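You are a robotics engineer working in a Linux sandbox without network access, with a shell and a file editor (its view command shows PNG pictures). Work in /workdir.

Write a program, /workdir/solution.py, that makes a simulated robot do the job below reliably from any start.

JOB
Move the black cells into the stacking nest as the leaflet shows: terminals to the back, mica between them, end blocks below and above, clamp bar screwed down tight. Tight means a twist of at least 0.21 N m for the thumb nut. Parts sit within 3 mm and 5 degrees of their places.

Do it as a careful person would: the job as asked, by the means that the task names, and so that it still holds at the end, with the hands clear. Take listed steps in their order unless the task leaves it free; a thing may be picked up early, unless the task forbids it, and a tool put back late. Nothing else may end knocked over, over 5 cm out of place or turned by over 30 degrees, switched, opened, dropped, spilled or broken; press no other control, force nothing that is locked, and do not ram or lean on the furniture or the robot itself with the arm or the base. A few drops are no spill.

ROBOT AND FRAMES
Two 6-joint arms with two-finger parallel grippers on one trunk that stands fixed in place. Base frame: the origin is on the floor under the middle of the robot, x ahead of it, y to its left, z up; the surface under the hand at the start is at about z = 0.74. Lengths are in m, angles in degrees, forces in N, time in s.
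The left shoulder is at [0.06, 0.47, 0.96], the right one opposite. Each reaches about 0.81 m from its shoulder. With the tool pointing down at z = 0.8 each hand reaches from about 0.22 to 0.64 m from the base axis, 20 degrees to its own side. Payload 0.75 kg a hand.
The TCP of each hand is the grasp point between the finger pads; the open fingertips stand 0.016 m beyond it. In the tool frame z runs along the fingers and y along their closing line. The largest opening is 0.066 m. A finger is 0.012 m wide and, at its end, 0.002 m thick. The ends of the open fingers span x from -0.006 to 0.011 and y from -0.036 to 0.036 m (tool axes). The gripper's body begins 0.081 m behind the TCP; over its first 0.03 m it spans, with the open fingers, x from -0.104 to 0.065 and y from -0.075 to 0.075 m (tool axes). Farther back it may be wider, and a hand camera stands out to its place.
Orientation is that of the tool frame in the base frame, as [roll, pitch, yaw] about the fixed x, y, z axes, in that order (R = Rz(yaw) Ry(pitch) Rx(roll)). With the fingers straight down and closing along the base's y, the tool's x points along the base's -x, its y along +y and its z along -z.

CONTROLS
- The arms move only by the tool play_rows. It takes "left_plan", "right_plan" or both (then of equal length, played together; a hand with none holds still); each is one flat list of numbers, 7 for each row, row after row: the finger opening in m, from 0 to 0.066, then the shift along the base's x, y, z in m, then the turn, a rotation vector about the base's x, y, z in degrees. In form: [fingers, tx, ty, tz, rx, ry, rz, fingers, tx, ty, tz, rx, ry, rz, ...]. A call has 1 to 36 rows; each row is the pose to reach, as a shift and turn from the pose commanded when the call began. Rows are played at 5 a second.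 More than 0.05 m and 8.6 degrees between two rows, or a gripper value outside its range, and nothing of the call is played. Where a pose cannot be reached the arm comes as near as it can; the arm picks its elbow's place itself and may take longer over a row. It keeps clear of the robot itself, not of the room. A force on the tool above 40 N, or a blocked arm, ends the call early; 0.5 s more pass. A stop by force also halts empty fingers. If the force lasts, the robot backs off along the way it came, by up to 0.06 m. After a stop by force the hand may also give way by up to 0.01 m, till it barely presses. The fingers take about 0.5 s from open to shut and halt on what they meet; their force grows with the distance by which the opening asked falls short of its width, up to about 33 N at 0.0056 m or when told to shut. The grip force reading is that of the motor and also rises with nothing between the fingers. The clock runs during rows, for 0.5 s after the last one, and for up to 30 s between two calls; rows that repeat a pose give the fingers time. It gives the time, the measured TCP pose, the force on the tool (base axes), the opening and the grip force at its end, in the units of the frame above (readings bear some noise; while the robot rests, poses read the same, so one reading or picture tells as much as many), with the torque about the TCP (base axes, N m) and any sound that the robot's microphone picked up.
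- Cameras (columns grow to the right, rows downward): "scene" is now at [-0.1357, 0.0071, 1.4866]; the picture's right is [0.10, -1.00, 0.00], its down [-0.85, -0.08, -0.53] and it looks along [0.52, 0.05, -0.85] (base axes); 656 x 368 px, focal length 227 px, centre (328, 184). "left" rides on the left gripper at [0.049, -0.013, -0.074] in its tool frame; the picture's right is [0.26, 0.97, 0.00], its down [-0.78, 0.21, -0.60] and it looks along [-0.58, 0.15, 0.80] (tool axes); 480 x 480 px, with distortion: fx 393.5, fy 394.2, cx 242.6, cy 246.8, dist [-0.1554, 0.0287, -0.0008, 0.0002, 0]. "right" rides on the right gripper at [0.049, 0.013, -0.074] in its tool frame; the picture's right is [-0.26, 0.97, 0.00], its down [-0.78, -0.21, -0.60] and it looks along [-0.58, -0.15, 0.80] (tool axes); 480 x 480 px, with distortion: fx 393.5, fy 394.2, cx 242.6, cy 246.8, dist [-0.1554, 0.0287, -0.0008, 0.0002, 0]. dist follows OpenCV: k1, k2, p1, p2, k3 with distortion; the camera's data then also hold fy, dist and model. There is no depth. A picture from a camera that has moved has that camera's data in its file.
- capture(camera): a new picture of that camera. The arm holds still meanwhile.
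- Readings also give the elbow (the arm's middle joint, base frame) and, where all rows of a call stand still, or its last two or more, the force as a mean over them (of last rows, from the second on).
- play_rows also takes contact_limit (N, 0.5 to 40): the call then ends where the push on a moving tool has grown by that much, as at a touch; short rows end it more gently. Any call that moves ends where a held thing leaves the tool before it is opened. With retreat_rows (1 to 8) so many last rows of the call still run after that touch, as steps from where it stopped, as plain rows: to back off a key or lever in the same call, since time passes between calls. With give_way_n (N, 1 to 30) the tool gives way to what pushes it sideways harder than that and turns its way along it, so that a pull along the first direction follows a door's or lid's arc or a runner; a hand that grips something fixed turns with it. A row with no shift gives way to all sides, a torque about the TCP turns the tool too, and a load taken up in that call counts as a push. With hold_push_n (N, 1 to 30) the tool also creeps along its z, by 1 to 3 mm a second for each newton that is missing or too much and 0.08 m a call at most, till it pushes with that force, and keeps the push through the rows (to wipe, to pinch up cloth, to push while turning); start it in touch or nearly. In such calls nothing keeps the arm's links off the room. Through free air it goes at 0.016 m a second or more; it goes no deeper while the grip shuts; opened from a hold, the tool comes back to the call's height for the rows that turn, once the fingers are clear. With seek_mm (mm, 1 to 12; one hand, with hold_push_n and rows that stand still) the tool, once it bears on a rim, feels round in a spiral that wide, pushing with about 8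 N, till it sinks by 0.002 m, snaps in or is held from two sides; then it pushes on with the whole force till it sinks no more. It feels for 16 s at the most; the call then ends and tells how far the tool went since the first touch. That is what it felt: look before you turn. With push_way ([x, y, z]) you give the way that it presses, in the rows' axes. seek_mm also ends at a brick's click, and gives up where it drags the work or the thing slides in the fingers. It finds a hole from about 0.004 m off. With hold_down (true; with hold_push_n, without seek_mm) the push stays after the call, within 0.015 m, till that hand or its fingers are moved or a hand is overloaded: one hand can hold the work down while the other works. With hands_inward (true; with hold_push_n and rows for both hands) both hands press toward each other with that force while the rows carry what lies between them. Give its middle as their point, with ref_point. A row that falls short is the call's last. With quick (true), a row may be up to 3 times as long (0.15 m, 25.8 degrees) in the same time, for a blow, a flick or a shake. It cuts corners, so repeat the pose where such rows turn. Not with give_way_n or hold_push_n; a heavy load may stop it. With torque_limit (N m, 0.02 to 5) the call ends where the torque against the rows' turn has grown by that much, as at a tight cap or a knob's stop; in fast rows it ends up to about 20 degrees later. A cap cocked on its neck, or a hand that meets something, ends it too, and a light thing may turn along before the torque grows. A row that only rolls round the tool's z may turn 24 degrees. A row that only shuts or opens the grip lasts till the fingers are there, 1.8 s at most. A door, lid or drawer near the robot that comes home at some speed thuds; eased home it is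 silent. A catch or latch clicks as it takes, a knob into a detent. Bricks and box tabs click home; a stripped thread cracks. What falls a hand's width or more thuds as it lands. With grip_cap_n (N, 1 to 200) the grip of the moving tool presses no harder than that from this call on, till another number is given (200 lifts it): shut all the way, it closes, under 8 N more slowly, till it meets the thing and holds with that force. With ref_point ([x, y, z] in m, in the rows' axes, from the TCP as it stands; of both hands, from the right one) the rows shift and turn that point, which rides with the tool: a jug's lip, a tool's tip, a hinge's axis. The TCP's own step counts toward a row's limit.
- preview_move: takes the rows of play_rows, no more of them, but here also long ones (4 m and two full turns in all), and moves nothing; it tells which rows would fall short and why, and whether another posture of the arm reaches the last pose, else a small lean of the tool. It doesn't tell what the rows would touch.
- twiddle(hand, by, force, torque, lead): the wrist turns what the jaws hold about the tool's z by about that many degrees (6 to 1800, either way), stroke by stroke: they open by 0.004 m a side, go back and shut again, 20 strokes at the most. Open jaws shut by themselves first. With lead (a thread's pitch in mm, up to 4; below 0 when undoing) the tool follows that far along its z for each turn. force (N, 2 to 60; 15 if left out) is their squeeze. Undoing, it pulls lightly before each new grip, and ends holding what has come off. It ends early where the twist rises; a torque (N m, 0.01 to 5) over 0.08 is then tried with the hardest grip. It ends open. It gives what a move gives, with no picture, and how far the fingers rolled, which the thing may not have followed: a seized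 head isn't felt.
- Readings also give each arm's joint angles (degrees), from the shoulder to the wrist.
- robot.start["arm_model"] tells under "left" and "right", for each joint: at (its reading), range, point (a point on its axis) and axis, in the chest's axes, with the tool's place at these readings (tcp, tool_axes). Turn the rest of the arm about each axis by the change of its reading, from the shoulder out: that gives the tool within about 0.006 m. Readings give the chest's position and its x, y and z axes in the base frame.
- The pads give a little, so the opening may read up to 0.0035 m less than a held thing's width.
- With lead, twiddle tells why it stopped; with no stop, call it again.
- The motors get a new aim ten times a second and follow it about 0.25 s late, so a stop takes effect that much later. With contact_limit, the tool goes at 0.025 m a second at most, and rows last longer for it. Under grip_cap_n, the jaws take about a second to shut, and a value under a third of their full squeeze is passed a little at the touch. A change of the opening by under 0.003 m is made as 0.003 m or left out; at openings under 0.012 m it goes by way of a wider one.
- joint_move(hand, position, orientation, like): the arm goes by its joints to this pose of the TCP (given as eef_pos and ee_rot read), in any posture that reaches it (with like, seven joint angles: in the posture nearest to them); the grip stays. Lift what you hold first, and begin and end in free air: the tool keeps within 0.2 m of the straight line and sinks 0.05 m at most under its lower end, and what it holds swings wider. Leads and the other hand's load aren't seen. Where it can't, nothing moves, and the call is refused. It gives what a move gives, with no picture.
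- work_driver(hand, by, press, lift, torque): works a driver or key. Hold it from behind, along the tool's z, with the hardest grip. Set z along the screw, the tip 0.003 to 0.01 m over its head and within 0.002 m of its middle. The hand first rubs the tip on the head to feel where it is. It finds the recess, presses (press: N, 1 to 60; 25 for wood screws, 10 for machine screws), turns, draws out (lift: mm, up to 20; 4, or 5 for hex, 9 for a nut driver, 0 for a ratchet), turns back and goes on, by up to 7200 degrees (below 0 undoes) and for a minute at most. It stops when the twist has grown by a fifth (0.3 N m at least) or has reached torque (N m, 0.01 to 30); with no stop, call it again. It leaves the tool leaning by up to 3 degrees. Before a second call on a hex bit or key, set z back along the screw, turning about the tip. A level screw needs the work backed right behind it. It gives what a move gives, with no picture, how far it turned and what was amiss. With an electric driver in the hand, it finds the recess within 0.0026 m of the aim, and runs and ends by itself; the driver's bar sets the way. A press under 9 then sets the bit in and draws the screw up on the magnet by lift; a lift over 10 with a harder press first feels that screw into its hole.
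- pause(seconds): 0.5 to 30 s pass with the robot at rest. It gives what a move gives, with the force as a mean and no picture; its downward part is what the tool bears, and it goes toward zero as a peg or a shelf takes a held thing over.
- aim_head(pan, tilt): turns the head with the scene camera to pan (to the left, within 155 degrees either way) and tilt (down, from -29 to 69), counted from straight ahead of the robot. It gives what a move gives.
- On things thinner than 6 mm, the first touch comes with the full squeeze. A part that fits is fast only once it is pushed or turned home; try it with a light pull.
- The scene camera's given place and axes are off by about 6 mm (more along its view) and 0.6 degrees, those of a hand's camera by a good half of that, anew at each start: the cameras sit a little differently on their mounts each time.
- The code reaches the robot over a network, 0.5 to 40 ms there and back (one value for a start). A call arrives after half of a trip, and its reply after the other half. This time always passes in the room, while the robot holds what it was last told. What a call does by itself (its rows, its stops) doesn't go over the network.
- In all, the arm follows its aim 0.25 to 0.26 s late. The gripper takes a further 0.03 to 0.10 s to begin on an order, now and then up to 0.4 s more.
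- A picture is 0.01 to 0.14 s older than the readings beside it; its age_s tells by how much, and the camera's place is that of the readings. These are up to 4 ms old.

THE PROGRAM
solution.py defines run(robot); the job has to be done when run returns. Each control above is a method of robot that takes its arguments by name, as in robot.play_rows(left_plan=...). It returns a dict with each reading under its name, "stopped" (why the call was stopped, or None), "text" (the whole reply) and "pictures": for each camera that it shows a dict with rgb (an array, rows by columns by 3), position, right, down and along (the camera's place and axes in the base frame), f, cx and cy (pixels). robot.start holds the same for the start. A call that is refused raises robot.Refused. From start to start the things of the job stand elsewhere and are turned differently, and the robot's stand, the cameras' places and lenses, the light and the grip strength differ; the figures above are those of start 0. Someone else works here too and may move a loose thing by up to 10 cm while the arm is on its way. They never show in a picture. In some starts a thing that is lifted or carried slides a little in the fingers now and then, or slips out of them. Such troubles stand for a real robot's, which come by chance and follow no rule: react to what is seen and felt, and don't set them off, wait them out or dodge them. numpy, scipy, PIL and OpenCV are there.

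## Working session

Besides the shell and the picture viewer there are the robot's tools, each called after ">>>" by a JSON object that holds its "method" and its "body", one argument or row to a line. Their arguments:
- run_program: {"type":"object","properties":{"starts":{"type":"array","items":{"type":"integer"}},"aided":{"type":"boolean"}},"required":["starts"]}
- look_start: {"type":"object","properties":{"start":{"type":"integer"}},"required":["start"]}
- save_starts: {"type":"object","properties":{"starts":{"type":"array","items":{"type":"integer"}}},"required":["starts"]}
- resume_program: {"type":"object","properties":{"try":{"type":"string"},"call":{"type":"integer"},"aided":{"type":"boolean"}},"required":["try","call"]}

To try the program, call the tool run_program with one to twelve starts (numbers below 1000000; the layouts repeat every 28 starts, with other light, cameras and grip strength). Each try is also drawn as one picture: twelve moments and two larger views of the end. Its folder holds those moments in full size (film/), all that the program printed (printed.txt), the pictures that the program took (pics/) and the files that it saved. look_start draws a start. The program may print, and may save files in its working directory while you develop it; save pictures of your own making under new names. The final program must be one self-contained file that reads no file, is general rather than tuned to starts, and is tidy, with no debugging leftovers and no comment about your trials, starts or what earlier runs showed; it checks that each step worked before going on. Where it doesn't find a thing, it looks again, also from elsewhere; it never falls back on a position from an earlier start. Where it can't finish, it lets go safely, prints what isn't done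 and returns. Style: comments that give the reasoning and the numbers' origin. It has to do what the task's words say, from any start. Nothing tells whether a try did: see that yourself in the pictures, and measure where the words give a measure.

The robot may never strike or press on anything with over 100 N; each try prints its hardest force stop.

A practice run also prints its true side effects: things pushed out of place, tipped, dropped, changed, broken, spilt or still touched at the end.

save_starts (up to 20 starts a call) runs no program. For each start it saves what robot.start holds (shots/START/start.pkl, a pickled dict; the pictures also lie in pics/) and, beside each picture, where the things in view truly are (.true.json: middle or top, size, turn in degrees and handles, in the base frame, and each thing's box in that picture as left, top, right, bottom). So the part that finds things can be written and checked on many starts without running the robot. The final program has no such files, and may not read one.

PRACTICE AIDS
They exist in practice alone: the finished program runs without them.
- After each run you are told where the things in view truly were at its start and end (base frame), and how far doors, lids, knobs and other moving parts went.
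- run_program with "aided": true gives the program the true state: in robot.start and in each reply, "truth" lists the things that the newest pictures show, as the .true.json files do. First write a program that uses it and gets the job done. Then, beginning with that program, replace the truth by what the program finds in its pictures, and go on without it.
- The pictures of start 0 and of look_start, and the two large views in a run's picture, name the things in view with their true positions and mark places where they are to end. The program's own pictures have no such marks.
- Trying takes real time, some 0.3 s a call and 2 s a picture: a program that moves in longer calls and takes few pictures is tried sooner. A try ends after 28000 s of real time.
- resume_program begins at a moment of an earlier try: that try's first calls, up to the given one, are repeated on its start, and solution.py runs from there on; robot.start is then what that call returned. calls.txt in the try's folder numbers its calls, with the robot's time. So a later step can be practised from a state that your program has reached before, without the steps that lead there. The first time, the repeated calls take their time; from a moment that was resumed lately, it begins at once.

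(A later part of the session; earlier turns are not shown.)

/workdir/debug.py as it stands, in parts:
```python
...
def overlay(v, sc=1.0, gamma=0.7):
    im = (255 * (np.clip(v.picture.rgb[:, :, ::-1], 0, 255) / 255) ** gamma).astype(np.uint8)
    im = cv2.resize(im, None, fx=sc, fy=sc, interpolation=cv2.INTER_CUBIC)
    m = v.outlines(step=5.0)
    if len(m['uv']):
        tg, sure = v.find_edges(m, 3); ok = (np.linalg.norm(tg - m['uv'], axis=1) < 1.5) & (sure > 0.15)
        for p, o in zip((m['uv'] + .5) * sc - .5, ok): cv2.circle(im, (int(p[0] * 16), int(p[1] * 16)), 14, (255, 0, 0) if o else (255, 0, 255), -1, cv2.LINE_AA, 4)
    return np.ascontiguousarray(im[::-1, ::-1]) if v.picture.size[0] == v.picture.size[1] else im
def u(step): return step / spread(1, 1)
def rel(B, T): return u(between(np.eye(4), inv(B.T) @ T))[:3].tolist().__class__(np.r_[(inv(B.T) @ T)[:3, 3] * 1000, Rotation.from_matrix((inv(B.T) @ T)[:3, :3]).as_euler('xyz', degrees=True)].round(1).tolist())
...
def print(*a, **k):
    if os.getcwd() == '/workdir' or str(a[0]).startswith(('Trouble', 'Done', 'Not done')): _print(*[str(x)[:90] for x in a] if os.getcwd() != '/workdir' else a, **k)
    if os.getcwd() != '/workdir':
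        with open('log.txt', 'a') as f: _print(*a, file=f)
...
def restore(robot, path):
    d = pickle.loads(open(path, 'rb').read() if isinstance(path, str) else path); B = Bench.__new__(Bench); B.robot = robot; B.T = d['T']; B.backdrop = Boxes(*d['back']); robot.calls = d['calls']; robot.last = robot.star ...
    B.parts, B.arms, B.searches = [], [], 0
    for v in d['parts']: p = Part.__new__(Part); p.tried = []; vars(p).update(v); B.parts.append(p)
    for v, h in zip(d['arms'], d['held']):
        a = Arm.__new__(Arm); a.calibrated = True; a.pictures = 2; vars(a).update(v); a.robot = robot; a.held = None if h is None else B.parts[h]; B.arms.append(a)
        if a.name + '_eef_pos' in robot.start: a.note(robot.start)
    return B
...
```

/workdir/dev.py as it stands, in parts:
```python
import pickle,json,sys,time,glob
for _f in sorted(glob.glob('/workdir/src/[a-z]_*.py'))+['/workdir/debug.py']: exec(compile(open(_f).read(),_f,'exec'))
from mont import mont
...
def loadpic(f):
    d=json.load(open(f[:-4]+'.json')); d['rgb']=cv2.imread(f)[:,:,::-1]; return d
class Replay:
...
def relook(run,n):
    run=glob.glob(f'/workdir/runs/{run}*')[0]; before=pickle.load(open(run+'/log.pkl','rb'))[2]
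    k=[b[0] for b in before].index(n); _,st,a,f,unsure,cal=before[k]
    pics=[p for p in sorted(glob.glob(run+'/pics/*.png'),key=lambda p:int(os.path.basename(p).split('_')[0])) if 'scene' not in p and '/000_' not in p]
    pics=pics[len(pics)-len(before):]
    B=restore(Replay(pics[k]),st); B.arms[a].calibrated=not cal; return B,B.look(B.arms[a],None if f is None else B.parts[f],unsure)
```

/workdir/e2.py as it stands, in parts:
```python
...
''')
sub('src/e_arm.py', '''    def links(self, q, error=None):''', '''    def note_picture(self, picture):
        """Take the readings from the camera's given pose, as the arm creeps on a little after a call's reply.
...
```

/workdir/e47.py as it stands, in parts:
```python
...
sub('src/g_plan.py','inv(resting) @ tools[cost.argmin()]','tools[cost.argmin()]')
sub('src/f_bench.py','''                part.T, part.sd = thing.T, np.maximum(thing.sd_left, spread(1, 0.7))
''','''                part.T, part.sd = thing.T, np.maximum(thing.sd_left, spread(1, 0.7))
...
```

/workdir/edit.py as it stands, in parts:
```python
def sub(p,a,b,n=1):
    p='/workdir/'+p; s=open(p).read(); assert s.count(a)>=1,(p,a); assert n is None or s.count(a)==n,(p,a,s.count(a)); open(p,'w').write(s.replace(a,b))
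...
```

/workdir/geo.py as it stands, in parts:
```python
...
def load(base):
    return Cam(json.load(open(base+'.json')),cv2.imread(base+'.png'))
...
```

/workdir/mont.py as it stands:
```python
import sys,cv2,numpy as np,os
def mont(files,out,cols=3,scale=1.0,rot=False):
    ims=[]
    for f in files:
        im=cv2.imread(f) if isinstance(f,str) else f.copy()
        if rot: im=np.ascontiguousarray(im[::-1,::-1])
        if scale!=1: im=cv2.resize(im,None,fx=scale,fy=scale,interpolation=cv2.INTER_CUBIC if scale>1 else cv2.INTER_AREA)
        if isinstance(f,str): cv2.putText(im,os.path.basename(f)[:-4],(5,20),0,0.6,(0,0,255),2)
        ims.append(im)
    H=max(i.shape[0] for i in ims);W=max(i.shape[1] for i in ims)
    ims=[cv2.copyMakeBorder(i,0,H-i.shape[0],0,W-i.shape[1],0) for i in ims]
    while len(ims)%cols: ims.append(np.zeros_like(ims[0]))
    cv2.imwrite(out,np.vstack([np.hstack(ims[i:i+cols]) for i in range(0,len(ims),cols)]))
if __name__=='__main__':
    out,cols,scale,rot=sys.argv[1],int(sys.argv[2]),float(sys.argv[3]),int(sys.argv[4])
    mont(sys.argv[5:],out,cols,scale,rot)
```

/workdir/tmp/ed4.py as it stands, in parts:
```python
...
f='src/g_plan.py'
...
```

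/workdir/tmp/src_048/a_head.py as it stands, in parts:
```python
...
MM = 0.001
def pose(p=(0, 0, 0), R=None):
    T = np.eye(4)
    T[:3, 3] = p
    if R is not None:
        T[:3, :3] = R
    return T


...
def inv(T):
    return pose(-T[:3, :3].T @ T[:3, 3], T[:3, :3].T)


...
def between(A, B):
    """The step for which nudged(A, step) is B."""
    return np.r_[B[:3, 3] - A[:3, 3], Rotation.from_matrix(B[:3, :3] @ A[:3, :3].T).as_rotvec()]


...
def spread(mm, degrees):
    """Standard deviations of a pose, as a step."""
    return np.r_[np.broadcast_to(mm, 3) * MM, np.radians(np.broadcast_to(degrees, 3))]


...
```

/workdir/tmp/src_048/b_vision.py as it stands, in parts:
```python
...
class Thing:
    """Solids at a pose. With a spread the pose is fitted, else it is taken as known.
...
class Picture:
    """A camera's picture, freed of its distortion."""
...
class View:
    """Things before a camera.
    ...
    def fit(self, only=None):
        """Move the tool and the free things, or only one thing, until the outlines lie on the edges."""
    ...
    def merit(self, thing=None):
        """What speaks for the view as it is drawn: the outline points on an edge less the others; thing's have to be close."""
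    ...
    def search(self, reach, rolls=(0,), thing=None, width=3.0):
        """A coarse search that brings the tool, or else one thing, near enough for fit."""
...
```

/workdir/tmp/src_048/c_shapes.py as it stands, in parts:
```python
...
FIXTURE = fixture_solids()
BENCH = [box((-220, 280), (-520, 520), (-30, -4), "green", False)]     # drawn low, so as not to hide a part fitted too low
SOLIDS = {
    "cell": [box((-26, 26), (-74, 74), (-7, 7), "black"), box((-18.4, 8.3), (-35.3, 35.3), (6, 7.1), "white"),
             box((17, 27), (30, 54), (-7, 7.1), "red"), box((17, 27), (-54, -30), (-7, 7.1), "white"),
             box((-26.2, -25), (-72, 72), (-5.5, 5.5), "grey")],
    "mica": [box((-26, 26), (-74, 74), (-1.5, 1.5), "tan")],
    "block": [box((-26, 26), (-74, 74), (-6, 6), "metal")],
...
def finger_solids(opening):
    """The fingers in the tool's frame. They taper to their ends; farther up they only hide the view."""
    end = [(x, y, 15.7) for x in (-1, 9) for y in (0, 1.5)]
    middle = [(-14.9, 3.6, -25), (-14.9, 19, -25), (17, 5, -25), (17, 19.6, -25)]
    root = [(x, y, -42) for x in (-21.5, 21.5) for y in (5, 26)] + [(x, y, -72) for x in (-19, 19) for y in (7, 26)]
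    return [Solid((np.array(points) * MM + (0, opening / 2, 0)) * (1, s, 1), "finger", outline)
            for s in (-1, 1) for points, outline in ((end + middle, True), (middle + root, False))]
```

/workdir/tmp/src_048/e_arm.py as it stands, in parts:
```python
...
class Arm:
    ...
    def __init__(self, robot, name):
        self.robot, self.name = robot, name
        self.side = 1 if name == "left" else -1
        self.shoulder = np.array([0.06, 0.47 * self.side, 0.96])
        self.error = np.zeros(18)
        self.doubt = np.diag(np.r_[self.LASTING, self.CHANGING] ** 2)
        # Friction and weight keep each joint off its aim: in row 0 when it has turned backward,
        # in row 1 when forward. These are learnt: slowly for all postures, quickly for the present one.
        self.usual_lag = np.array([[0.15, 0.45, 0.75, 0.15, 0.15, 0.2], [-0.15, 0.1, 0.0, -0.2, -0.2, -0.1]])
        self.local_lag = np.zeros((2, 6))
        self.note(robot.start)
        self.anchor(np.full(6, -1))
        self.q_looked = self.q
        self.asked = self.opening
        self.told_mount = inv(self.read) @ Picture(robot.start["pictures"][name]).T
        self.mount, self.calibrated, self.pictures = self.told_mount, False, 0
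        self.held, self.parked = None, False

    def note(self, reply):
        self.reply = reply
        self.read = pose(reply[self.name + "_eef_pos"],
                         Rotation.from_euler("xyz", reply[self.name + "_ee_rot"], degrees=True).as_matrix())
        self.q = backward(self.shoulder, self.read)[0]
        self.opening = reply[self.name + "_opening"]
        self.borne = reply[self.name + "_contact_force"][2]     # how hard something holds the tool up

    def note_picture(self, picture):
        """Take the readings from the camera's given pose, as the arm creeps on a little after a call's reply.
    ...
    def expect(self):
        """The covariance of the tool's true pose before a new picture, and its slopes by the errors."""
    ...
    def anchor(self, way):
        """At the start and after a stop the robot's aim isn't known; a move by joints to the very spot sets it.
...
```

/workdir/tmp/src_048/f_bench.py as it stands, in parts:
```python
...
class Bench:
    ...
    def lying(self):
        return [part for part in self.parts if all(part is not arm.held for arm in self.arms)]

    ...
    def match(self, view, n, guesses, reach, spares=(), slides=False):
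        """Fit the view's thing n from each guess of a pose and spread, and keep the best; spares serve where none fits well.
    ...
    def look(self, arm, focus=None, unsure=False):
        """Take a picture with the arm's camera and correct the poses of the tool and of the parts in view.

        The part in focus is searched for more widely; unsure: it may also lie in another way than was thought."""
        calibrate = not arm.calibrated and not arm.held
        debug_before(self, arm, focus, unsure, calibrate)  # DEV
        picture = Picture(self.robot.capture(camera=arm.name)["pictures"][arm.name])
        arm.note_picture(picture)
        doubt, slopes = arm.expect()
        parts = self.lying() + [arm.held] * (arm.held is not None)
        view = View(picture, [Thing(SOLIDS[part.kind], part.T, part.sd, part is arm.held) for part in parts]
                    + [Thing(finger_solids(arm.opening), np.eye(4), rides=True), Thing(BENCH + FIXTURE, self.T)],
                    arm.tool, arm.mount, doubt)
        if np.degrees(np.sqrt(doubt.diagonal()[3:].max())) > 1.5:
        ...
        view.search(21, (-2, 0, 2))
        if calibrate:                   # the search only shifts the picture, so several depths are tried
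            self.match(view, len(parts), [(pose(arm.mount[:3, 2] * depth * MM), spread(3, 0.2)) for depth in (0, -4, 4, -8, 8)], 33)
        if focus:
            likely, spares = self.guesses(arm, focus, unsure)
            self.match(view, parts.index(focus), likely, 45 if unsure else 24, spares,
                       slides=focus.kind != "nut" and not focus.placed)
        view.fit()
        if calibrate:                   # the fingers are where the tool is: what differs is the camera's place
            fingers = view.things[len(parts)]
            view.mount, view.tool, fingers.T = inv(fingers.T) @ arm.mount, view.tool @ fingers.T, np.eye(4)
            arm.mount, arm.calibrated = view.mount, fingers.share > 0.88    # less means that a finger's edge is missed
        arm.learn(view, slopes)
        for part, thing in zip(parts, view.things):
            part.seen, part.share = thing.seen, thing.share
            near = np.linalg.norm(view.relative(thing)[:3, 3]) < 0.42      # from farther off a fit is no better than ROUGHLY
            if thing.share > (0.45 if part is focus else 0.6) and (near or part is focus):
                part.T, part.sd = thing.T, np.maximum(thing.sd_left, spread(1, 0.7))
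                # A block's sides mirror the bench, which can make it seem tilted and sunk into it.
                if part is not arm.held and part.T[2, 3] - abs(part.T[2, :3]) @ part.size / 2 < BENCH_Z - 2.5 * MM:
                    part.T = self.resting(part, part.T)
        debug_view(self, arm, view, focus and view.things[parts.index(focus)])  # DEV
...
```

View /workdir/tmp/m1.png

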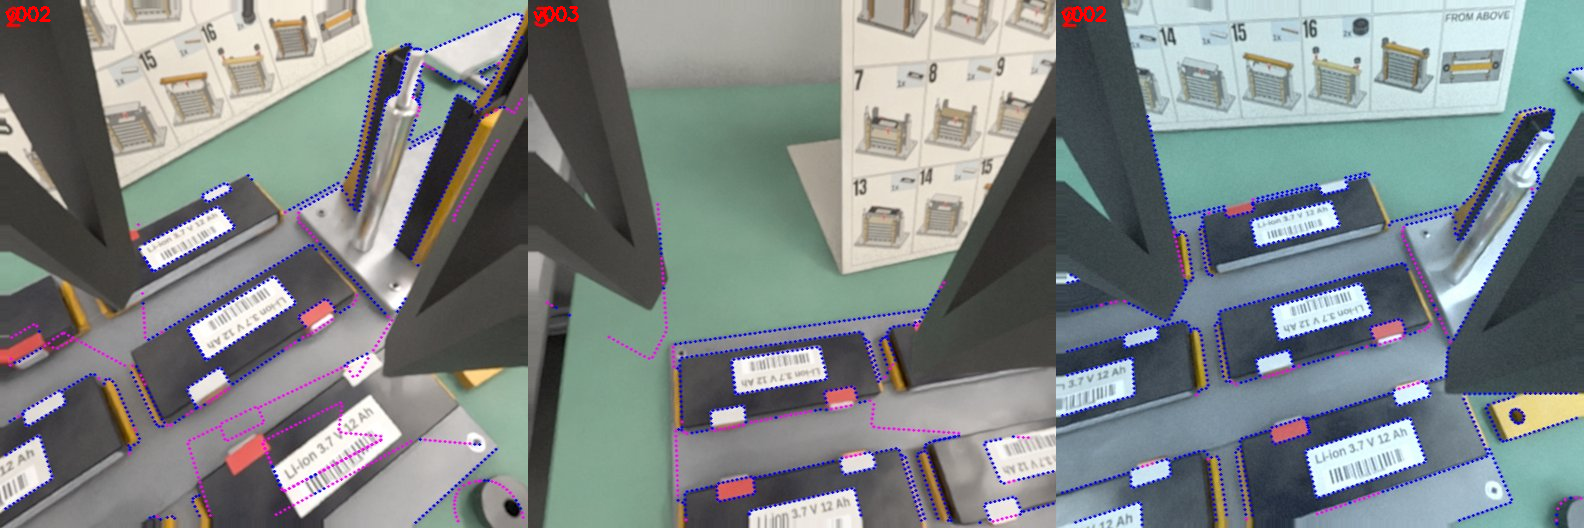

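```bash
cd /workdir; cat > t32.py <<'E'
exec(open('dev.py').read())
def setup_view(run,n):
    run=glob.glob(f'/workdir/runs/{run}*')[0]; before=pickle.load(open(run+'/log.pkl','rb'))[2]
    k=[b[0] for b in before].index(n); _,st,a,f,unsure,cal=before[k]
    pics=[p for p in sorted(glob.glob(run+'/pics/*.png'),key=lambda p:int(os.path.basename(p).split('_')[0])) if 'scene' not in p and '/000_' not in p]
    pics=pics[len(pics)-len(before):]
    B=restore(Replay(pics[k]),st); arm=B.arms[a]; arm.mount=arm.told_mount
    picture=Picture(loadpic(pics[k])); arm.note_picture(picture); doubt,slopes=arm.expect(); parts=B.lying()
    view = View(picture, [Thing(SOLIDS[part.kind], part.T, part.sd, False) for part in parts]
                    + [Thing(finger_solids(arm.opening), np.eye(4), rides=True), Thing(BENCH + FIXTURE, B.T)], arm.tool, arm.mount, doubt)
    if np.degrees(np.sqrt(doubt.diagonal()[3:].max())) > 1.5: view.search(70, (-8, -4, 0, 4, 8), width=5)
    view.search(21, (-2, 0, 2))
    return B,arm,view,len(parts)
if __name__=='__main__':
  for n in (2,3):
    for reach in (33,48,66):
        B,arm,view,k=setup_view('048_start206',n); t=time.time()
        B.match(view,k,[(pose(arm.mount[:3, 2] * depth * MM), spread(3, 0.2)) for depth in (0, -4, 4, -8, 8)], reach)
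        view.fit(); f=view.things[k]
        print(n,reach,f.matched,f.seen,u(between(np.eye(4),f.T)), 'in cam', f.T[:3,3]@arm.mount[:3,:3]*1000, round(time.time()-t,1))
        cv2.imwrite(f'tmp/c{n}_{reach}.png',overlay(view))
E
python3 t32.py; python3 mont.py tmp/m1.png 3 1 0 tmp/c2_33.png tmp/c2_48.png tmp/c2_66.png tmp/c3_33.png tmp/c3_48.png tmp/c3_66.png
```

```text
2 33 10 75 [ 0.  -6.3  1.1 -0.  -0.   0. ] in cam [-5.9 -2.3  0.4] 0.6
2 48 14 61 [-12.1   3.6  -2.3  -0.    0.    0. ] in cam [ 0.1 11.3  6.1] 0.6
2 66 27 75 [ -8.6   0.4 -12.1   0.1   0.   -0.1] in cam [-3.1 13.9 -3.9] 0.7
3 33 101 120 [ 1.2  0.9 -0.3 -0.  -0.   0.1] in cam [ 1.2 -0.5 -0.8] 0.4
3 48 101 120 [ 1.2  0.9 -0.3 -0.  -0.   0.1] in cam [ 1.2 -0.5 -0.8] 0.4
3 66 101 120 [ 1.2  0.9 -0.3 -0.  -0.   0.1] in cam [ 1.2 -0.5 -0.8] 0.5
```

View /workdir/tmp/m1.png

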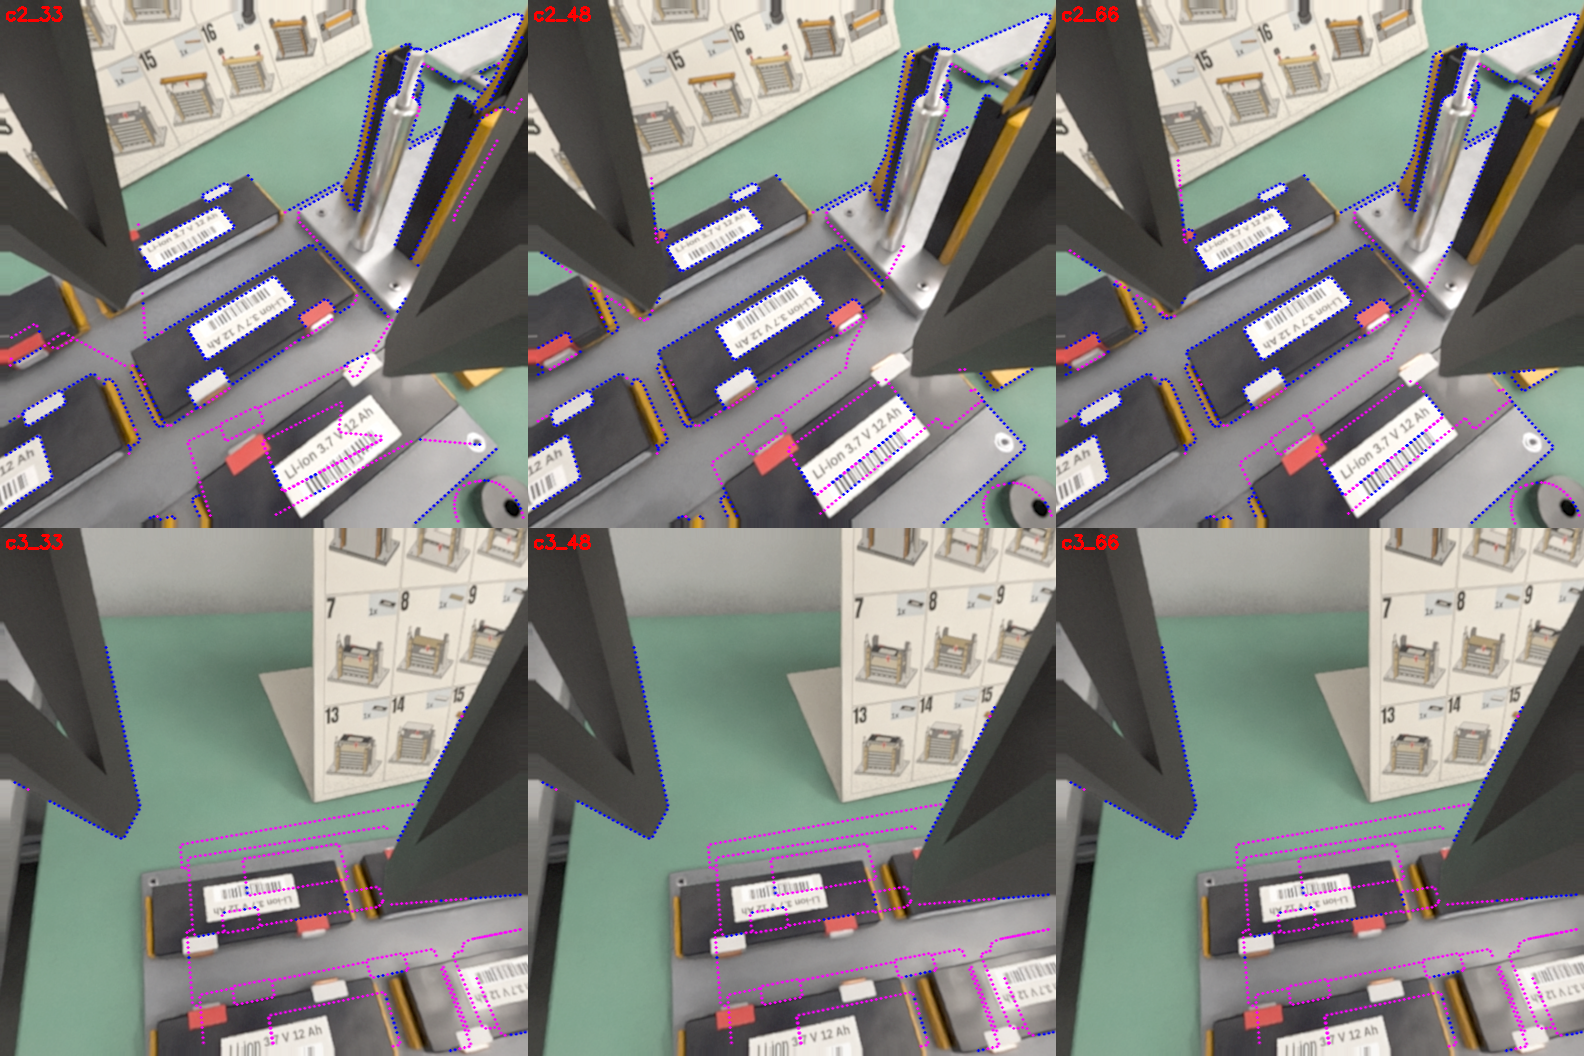

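```bash
cd /workdir; cat > t33.py <<'E'
exec(open('t32.py').read().split("if __name__")[0])
B,arm,view,k=setup_view('048_start206',2)
cv2.imwrite('tmp/c0.png',overlay(view))
for i,depth in enumerate((0,-4,4)):
  for srch in (0,1):
    view.things[k]=th=Thing(view.things[k].solids,pose(arm.mount[:3, 2] * depth * MM), spread(3, 0.2),True)
    if srch: m=view.search(33,(-6,-3,0,3,6),th); print('  search',m,u(between(np.eye(4),th.T)))
    view.fit(th); print(depth,srch,th.matched,th.seen,view.merit(th),u(between(np.eye(4),th.T)))
    if i==0: cv2.imwrite(f'tmp/c{1+srch}.png',overlay(view))
for p in B.parts: print(p.kind,rel(B,p.T))
E
python3 t33.py; python3 mont.py tmp/m1.png 3 1 0 tmp/c0.png tmp/c1.png tmp/c2.png
```

```text
0 0 6 84 -537 [-0.2 -2.   0.4 -0.  -0.   0. ]
  search 0.14406064641582264 [-0.8 -8.4  1.8  0.3  0.1 -0.6]
0 1 9 74 -552 [ 0.5 -6.  -1.8 -0.  -0.   0. ]
-4 0 7 79 -506 [ 2.9  0.8 -3.2  0.  -0.  -0. ]
  search 0.10565128301181748 [ 0.  -7.8 -2.7  0.3  0.1 -0.6]
-4 1 15 84 -550 [ 1.9 -5.1 -4.4 -0.  -0.   0. ]
4 0 7 71 -519 [-3.4 -1.4  3.3  0.  -0.   0. ]
  search 0.10914733644793315 [-1.6 -9.2  6.7  0.3  0.1 -0.6]
4 1 10 74 -545 [-0.5 -6.6  2.3 -0.  -0.   0. ]
cell [-101.4, 207.9, 23.2, 0.1, 0.6, -0.3]
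cell [-101.0, 380.9, 23.2, -0.1, 0.3, 0.2]
cell [80.0, 207.7, 23.5, 0.1, 0.2, 0.5]
cell [-10.5, 381.4, 23.3, -0.1, 0.7, 0.1]
cell [-11.6, 207.1, 23.0, 0.4, -0.1, 178.9]
cell [80.4, 380.8, 22.8, 0.0, 0.1, -179.7]
mica [-135.2, -385.3, 11.6, 0.3, 0.2, 8.2]
mica [-51.7, -205.5, 11.4, 0.1, 1.4, 3.0]
mica [-49.0, -380.4, 11.1, -0.1, 0.9, 0.3]
mica [30.5, -210.4, 11.3, 0.1, 1.7, -0.5]
mica [30.2, -386.3, 11.5, -0.1, 2.0, 0.9]
block [-128.6, -204.2, 14.6, -0.3, 0.1, 1.2]
block [130.2, -208.7, 14.9, 0.2, -2.5, 177.1]
bar [-121.5, -1.3, 5.9, -0.6, -1.2, 173.7]
nut [-179.3, 147.0, 9.0, 0.0, 0.0, 0.0]
nut [127.8, -81.1, 9.8, 0.2, -0.1, 0.0]
```

View /workdir/tmp/m1.png

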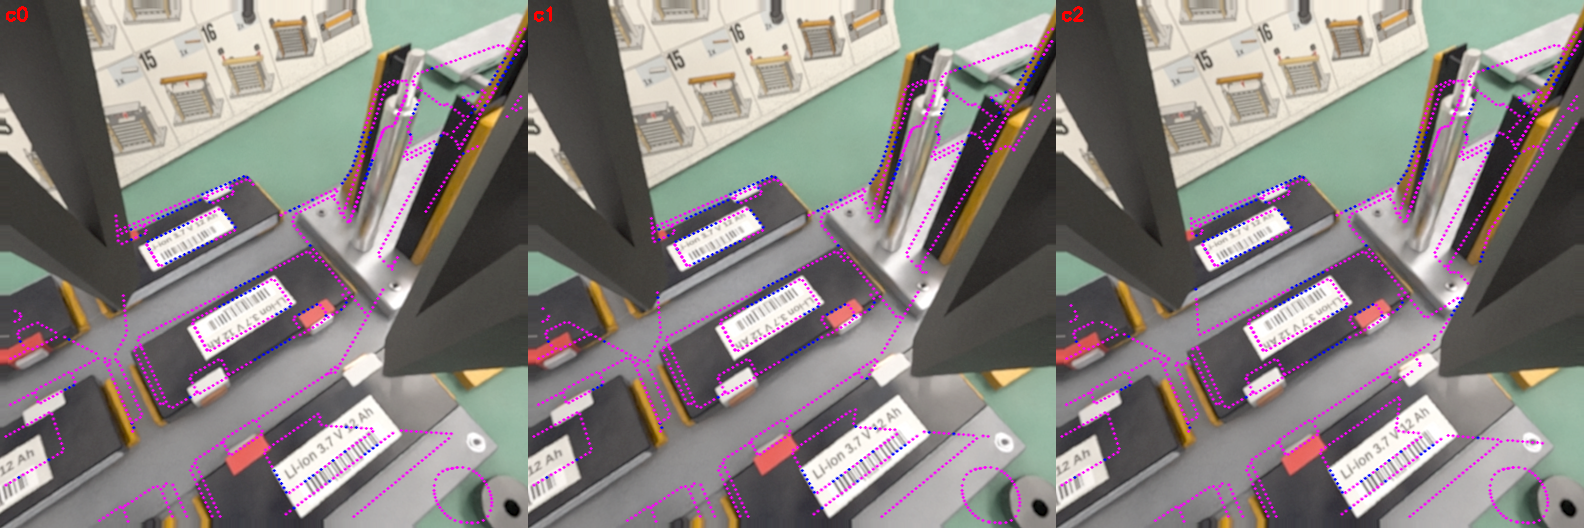

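```bash
cd /workdir; head -8 runs/048_start206/calls.txt | cut -c1-400; cat runs/048_start206/pics/000_left.json; echo; cat > t34.py <<'E'
exec(open('dev.py').read())
for d in sorted(glob.glob('/workdir/runs/04[148]_start*')):
    try: L,S,BF=pickle.load(open(d+'/log.pkl','rb'))
    except Exception as e: continue
    a=pickle.loads(BF[0][1])['arms']; b=pickle.loads(BF[-1][1])['arms']
    print(os.path.basename(d),[u(between(x['told_mount'],y['told_mount'])).round(1).tolist() for x,y in zip(a,b)])
E
python3 t34.py
```

```text
1 0.9 s joint_move
2 1.6 s joint_move
3 7.2 s play_rows
4 9.7 s play_rows
5 10.9 s aim_head
6 10.9 s capture
7 26.4 s play_rows
8 26.4 s capture
{"position": [0.3039, 0.0047, 1.1062], "right": [-0.2515, 0.9677, 0.0178], "down": [0.7822, 0.1924, 0.5926], "along": [0.5701, 0.163, -0.8053], "f": 393.5, "cx": 242.6, "cy": 246.8, "fy": 394.2, "dist": [-0.1554, 0.0287, -0.0008, 0.0002, 0], "model": "radial", "age_s": 0.046}
041_start141 [[0.0, 0.0, 0.0, 0.0, 0.0, 0.0], [0.0, 0.0, 0.0, 0.0, 0.0, 0.0]]
041_start143 [[0.0, 0.0, 0.0, 0.0, 0.0, 0.0], [0.0, 0.0, 0.0, 0.0, 0.0, 0.0]]
041_start148 [[0.0, 0.0, 0.0, 0.0, 0.0, 0.0], [0.0, 0.0, 0.0, 0.0, 0.0, 0.0]]
041_start152 [[0.0, 0.0, 0.0, 0.0, 0.0, 0.0], [0.0, 0.0, 0.0, 0.0, 0.0, 0.0]]
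041_start153 [[0.0, 0.0, 0.0, 0.0, 0.0, 0.0], [0.0, 0.0, 0.0, 0.0, 0.0, 0.0]]
041_start154 [[0.0, 0.0, 0.0, 0.0, 0.0, 0.0], [0.0, 0.0, 0.0, 0.0, 0.0, 0.0]]
041_start155 [[0.0, 0.0, 0.0, 0.0, 0.0, 0.0], [0.0, 0.0, 0.0, 0.0, 0.0, 0.0]]
041_start157 [[0.0, 0.0, 0.0, 0.0, 0.0, 0.0], [0.0, 0.0, 0.0, 0.0, 0.0, 0.0]]
041_start158 [[0.0, 0.0, 0.0, 0.0, 0.0, 0.0], [0.0, 0.0, 0.0, 0.0, 0.0, 0.0]]
041_start160 [[0.0, 0.0, 0.0, 0.0, 0.0, 0.0], [0.0, 0.0, 0.0, 0.0, 0.0, 0.0]]
041_start164 [[0.0, 0.0, 0.0, 0.0, 0.0, 0.0], [0.0, 0.0, 0.0, 0.0, 0.0, 0.0]]
041_start166 [[0.0, 0.0, 0.0, 0.0, 0.0, 0.0], [0.0, 0.0, 0.0, 0.0, 0.0, 0.0]]
044_start171 [[0.2, -0.7, -0.1, 0.1, 0.1, 0.0], [-0.2, 1.0, -0.5, -0.0, 0.2, -0.0]]
044_start172 [[-0.6, 0.2, -0.0, -0.1, 0.0, -0.0], [1.0, -0.1, -0.3, 0.1, 0.1, -0.1]]
044_start174 [[-0.2, 0.1, -0.5, -0.2, 0.1, -0.0], [0.8, 0.3, -0.2, 0.2, 0.2, 0.0]]
044_start175 [[-0.4, 0.1, -0.1, -0.0, 0.0, 0.0], [-0.4, 0.5, -0.1, 0.0, -0.0, -0.0]]
044_start177 [[0.7, 0.2, 0.1, 0.0, 0.3, 0.0], [0.0, -1.3, -1.6, 0.0, 0.3, -0.0]]
044_start178 [[0.1, 0.2, -0.4, 0.2, 0.2, 0.1], [-0.2, 0.1, -0.0, 0.0, 0.0, -0.0]]
044_start179 [[-0.6, 0.1, 0.1, -0.0, 0.0, 0.0], [0.4, 0.4, 1.0, 0.2, 0.2, 0.0]]
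044_start183 [[0.3, -0.5, -0.1, 0.1, -0.1, 0.0], [-0.1, 0.4, -0.3, 0.1, -0.1, -0.0]]
044_start185 [[0.2, -0.1, 0.2, -0.0, -0.1, 0.0], [-0.4, 0.1, -0.4, 0.0, -0.0, 0.0]]
044_start187 [[0.1, 0.4, 0.0, 0.0, 0.1, -0.0], [-0.1, -0.3, -0.2, -0.1, -0.1, 0.0]]
044_start190 [[-0.0, 0.7, -0.2, -0.2, 0.2, 0.0], [0.7, -0.6, -0.2, -0.1, 0.1, -0.0]]
044_start191 [[-0.4, 0.5, -0.0, 0.0, 0.0, 0.1], [0.7, -0.4, 0.2, 0.1, 0.0, -0.0]]
048_start197 [[-0.2, 0.4, -0.2, -0.1, 0.0, -0.1], [1.2, -0.2, -0.1, 0.0, 0.0, 0.0]]
048_start199 [[-0.2, -0.5, -0.1, -0.0, -0.1, 0.0], [0.3, -0.1, -0.7, 0.1, 0.1, 0.0]]
048_start202 [[-0.5, 0.1, -0.4, -0.1, 0.1, 0.1], [0.6, 0.5, -0.6, 0.1, 0.2, 0.0]]
048_start204 [[0.0, -0.1, -0.2, -0.1, -0.0, -0.1], [0.4, 0.5, 0.0, 0.1, -0.1, 0.0]]
048_start206 [[-1.5, -1.6, 29.8, -5.9, 3.7, -0.1], [0.0, -0.3, 0.2, 0.1, -0.1, 0.0]]
048_start208 [[0.4, 0.2, -0.1, 0.0, 0.0, 0.1], [0.1, 0.0, -0.2, 0.0, -0.1, 0.1]]
048_start209 [[-0.2, -0.8, -0.3, -0.0, -0.0, 0.1], [0.0, 0.1, -0.9, 0.1, 0.1, -0.0]]
048_start211 [[0.2, -0.3, 0.1, -0.0, 0.0, -0.0], [-0.2, 0.6, -0.1, -0.1, -0.0, -0.0]]
048_start214 [[0.2, -0.0, -0.8, -0.0, 0.1, 0.0], [-0.1, 0.6, -0.5, 0.2, 0.1, 0.0]]
048_start216 [[0.2, 0.7, -0.0, 0.0, 0.1, 0.0], [0.1, -0.3, 0.1, -0.1, 0.0, -0.0]]
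048_start219 [[0.8, 0.4, -0.4, -0.2, 0.1, 0.0], [-0.7, 0.4, 0.1, -0.2, -0.1, -0.0]]
048_start222 [[0.9, -0.2, 0.3, -0.0, 0.0, -0.0], [0.1, -0.2, 0.1, -0.1, -0.0, 0.1]]
```

```bash
cd /workdir; cat > e1.py <<'E'
from edit import *
sub('src/e_arm.py','''        self.note(robot.start)
        self.anchor(np.full(6, -1))
        self.q_looked = self.q
        self.asked = self.opening
        self.told_mount = inv(self.read) @ Picture(robot.start["pictures"][name]).T
        self.mount, self.calibrated, self.pictures = self.told_mount, False, 0
        self.held, self.parked = None, False
''','''        self.note(robot.start)
        # The camera's place on the tool as it is given and as it is measured, and how well that measurement fitted.
        self.told_mount = inv(self.read) @ Picture(robot.start["pictures"][name]).T
        self.mount, self.mount_fit, self.pictures = self.told_mount, 0.6, 1
        self.anchor(np.full(6, -1))
        self.q_looked, self.asked = self.q, self.opening
        self.held, self.parked = None, False
''')
sub('src/f_bench.py','''        calibrate = not arm.calibrated and not arm.held
''','''        calibrate = arm.mount_fit < 0.88 and not arm.held       # less means that a finger's edge was missed
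''')
sub('src/f_bench.py','''        if calibrate:                   # the fingers are where the tool is: what differs is the camera's place
            fingers = view.things[len(parts)]
            view.mount, view.tool, fingers.T = inv(fingers.T) @ arm.mount, view.tool @ fingers.T, np.eye(4)
            arm.mount, arm.calibrated = view.mount, fingers.share > 0.88    # less means that a finger's edge is missed
''','''        fingers = view.things[len(parts)]
        if calibrate and fingers.share > arm.mount_fit:         # the fingers are where the tool is: the camera's place differs
            view.mount, view.tool, fingers.T = inv(fingers.T) @ arm.mount, view.tool @ fingers.T, np.eye(4)
            arm.mount, arm.mount_fit = view.mount, fingers.share
''')
sub('dev.py',"B.arms[a].calibrated=not cal;","B.arms[a].mount_fit=0.6 if cal else 1.0;")
sub('debug.py',"a.calibrated = True;","a.mount_fit = 1.0;")
E
python3 e1.py; grep -n calibrated src/*.py; cat runs/048_start208/printed.txt | head -8; grep -n Trouble runs/048_start208/log.txt | head -5
```

```text
Trouble: the left arm was stopped on its way: stopped in row 10 (left hand): the held thing left th
Trouble: no cell is to be found
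Trouble: no cell is to be found
Trouble: no cell is to be found
Trouble: no cell is to be found
Trouble: no cell is to be found
Trouble: no cell is to be found
Trouble: no cell is to be found
413:Trouble: the left arm was stopped on its way: stopped in row 10 (left hand): the held thing left the tool; the commanded pose is now the measured one
588:Trouble: no cell is to be found
678:Trouble: no cell is to be found
767:Trouble: no cell is to be found
869:Trouble: no cell is to be found
```

```bash
cd /workdir; n=$(grep -n "left the tool" runs/048_start208/log.txt | tail -1 | cut -d: -f1); sed -n "$((n-16)),$((n+60))p" runs/048_start208/log.txt | cut -c1-190 | grep -v "head \(mica\|block\)"; ls runs/048_start208/film
```

```text
  look109 c371 left fix 566/616 d=[ 0.3 -0.3 -0.   0.   0.  -0. ] | 135/145 d=[ 0.5 -0.3 -0.3 -0.4 -0.1 -0.2]
    rests [0.5, -0.3, 100.2, -0.4, -0.1, -0.2] 0.9
CHECKPOINT 9 call 372 t=711.8,677.8 cpu=153
  look110 c374 left fix 180/185 d=[ 0.2 -0.2  1.8 -0.3 -0.1  0.1] | 344/397 d=[-0.2  0.6 -1.2  0.5  1.6 -0.2]
    take cell left lean-0.0 tilt0.0 yaw0.0 x0.0 al-0.0 d-4.0 off [ 0.3  0.6 35.9  0.7  1.3  0. ]
  look111 c378 left fix 145/149 d=[-0.2  0.3 -0.5  0.   0.  -0. ] | 341/435 d=[-0.2  0.2  0.1 -0.1  0.5 -0. ]
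    take cell left lean-0.0 tilt0.0 yaw0.0 x-0.0 al-0.0 d-4.0 off [ 2.5  0.5 21.3  0.1  0.8  0. ]
  look112 c382 left fix 149/153 d=[ 0.   0.1  0.1  0.  -0.  -0. ] | 267/371 d=[-0.2  0.3 -0.2 -0.1  0.5 -0. ]
    take cell left lean-0.0 tilt0.0 yaw0.0 x0.0 al-0.0 d-4.0 off [ 0.4  1.1 19.8  0.4  0.3  0.2]
    at grip [-0.8 -0.5  0.8  0.1  0.1 -0.1] touch False F[-3.6, 0.8, 2.4] T[0.07, 0.1, 0.0] 
    opening 0.0517 33.1
  look113 c386 left fix 128/130 d=[ 0.5 -0.2  0.3 -0.  -0.1  0.1] | 311/398 d=[ 0.1  0.5  0.   1.6 -0.2 -0.2]
    held lean-0.2 tilt-1.6 yaw-0.2 x-0.4 al0.5 d-3.3 at [-9.2, 208.4, 56.8, -0.7, -1.1, -179.7] 0.0517
    to seat 0.0 [0. 0. 0. 0. 0.] fall 1
  SOUND None thud
    STOP F[-0.2, 0.4, -0.7] T[0.01, -0.06, 0.01] stopped in row 10 (left hand): the held thing left the tool; the commanded pose is now the measured one
Trouble: the left arm was stopped on its way: stopped in row 10 (left hand): the held thing left the tool; the commanded pose is now the measured one
      head cell [0.2, -1.2, 39.4, -0.0, -0.1, -0.2] 3 19
      head cell [0.5, -1.5, 56.4, -0.5, -0.5, 0.4] 0 0
      head cell [0.6, 1.1, 73.7, 0.4, -3.2, -0.1] 0 8
      head cell [-0.0, -0.4, 90.9, -0.2, -0.3, 0.2] 0 6
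      head cell [-3.0, 193.9, 25.1, 1.7, 0.0, 167.0] 17 92
      head cell [83.2, 380.5, 22.9, 0.2, -0.1, -180.0] 65 86
      head bar [-145.9, -7.1, 5.3, -0.0, 0.7, -0.7] 84 87
      head nut [-184.5, 149.5, 9.8, -0.2, -0.4, 1.4] 26 26
      head nut [-188.7, 212.0, 10.0, -0.6, -0.5, 0.2] 28 29
      candidate cell [ 8. -6.] 175 -0.13
  look114 c392 scene fix 752/836 d=[-4.8  1.1  2.2 -0.  -0.4 -0. ]
  look115 c394 left fix 186/223 d=[ 0.4 -0.7 -0.3 -0.2 -0.3 -0. ] | 147/181 d=[-0.5 -0.4 -0.3  0.1  1.   0.1]
  look116 c396 left fix 506/577 d=[-0.7 -0.1  0.  -0.  -0.2  0. ] | 25/29 d=[-0.7 -0.  -0.1 -0.3 -0.1  0.3]
  look117 c398 left fix 578/681 d=[-0.  -0.4 -0.7  0.1 -0.   0. ] | 25/30 d=[-0.5 -0.4  0.  -0.2  0.1  0.3]
  look118 c401 right fix 166/217 d=[-0.4 -0.5  0.5 -0.3 -0.1 -0. ] | 87/87 d=[-0.7 -0.2 -1.3 -0.   5.3 -0.5]
  look119 c403 right fix 201/273 d=[ 0.7  0.1 -0.7  0.  -0.2 -0. ] | 93/93 d=[ 0.9  1.9 -0.8  0.5  1.5  0. ]
      head cell [0.2, -1.2, 39.4, -0.0, -0.1, -0.2] 0 19
      head cell [0.5, -1.5, 56.4, -0.5, -0.5, 0.4] 0 0
      head cell [0.6, 1.1, 73.7, 0.4, -3.2, -0.1] 0 8
      head cell [0.7, -0.4, 91.5, -0.3, -0.2, 0.2] 1 20
      head cell [82.7, 380.1, 22.7, -0.1, -1.0, -179.9] 57 67
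      head bar [-144.9, -9.3, 5.2, -0.5, 0.4, -0.9] 88 88
      head nut [-185.0, 149.1, 9.0, -0.2, 0.1, 1.7] 29 29
      head nut [-189.4, 212.1, 9.1, -0.3, 0.0, 0.5] 29 29
      candidate cell [14.  0.] 0 -0.07
      candidate cell [-13. 498.] 10 0.27
  look120 c405 scene fix 770/865 d=[-3.9  0.8  1.3 -0.1 -0.5  0.1]
  look121 c407 left fix 296/306 d=[ 0.6 -0.4  0.3 -0.1 -0.  -0.1]
      candidate cell [209. 168.] 20 -0.07
        fit 26 80 [235.2, 175.2, 8.1, -1.3, -0.5, -168.9] gain -34 False
      candidate cell [335.  57.] 40 -0.12
        fit 18 57 [343.9, 61.6, 6.9, 0.7, 0.5, -140.6] gain -17 False
      candidate cell [ 332. -288.] 115 0.0
      candidate cell [ 317. -249.] 110 -0.01
      candidate cell [341.  54.] 40 -0.12
  look122 c409 left fix 255/279 d=[ 0.1 -0.   0.7 -0.2 -0.2  0. ]
      candidate cell [335. 195.] 130 -0.05
        fit 6 47 [338.5, 188.4, 6.7, -0.4, -0.2, -49.8] gain -32 False
      candidate cell [ 86. 384.] 0 -0.05
        fit 89 168 [91.3, 377.3, 32.9, -4.0, 0.8, -0.0] gain -167 False
      candidate cell [ 17. 342.] 85 -0.07
        fit 28 152 [20.6, 352.5, 31.7, 6.9, -0.1, -92.4] gain -158 True
      candidate cell [ 65. 222.] 90 -0.01
      candidate cell [335. 204.] 125 -0.12
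      candidate cell [ 53. 249.] 70 -0.05
      candidate cell [272. 234.] 125 -0.1
00_0s.png
01_231s.png
02_861s.png
03_1193s.png
04_1647s.png
05_2001s.png
06_2334s.png
07_2660s.png
08_2983s.png
09_3171s.png
10_3292s.png
11_3481s.png
```

```bash
cd /workdir; python3 mont.py tmp/m1.png 3 1 0 runs/048_start208/v115.jpg runs/048_start208/v122.jpg runs/048_start208/v123.jpg runs/048_start208/v124.jpg runs/048_start208/v125.jpg runs/048_start208/v116.jpg; python3 mont.py tmp/m2.png 1 2 0 runs/048_start208/v120.jpg
```

```text
(no output)
```

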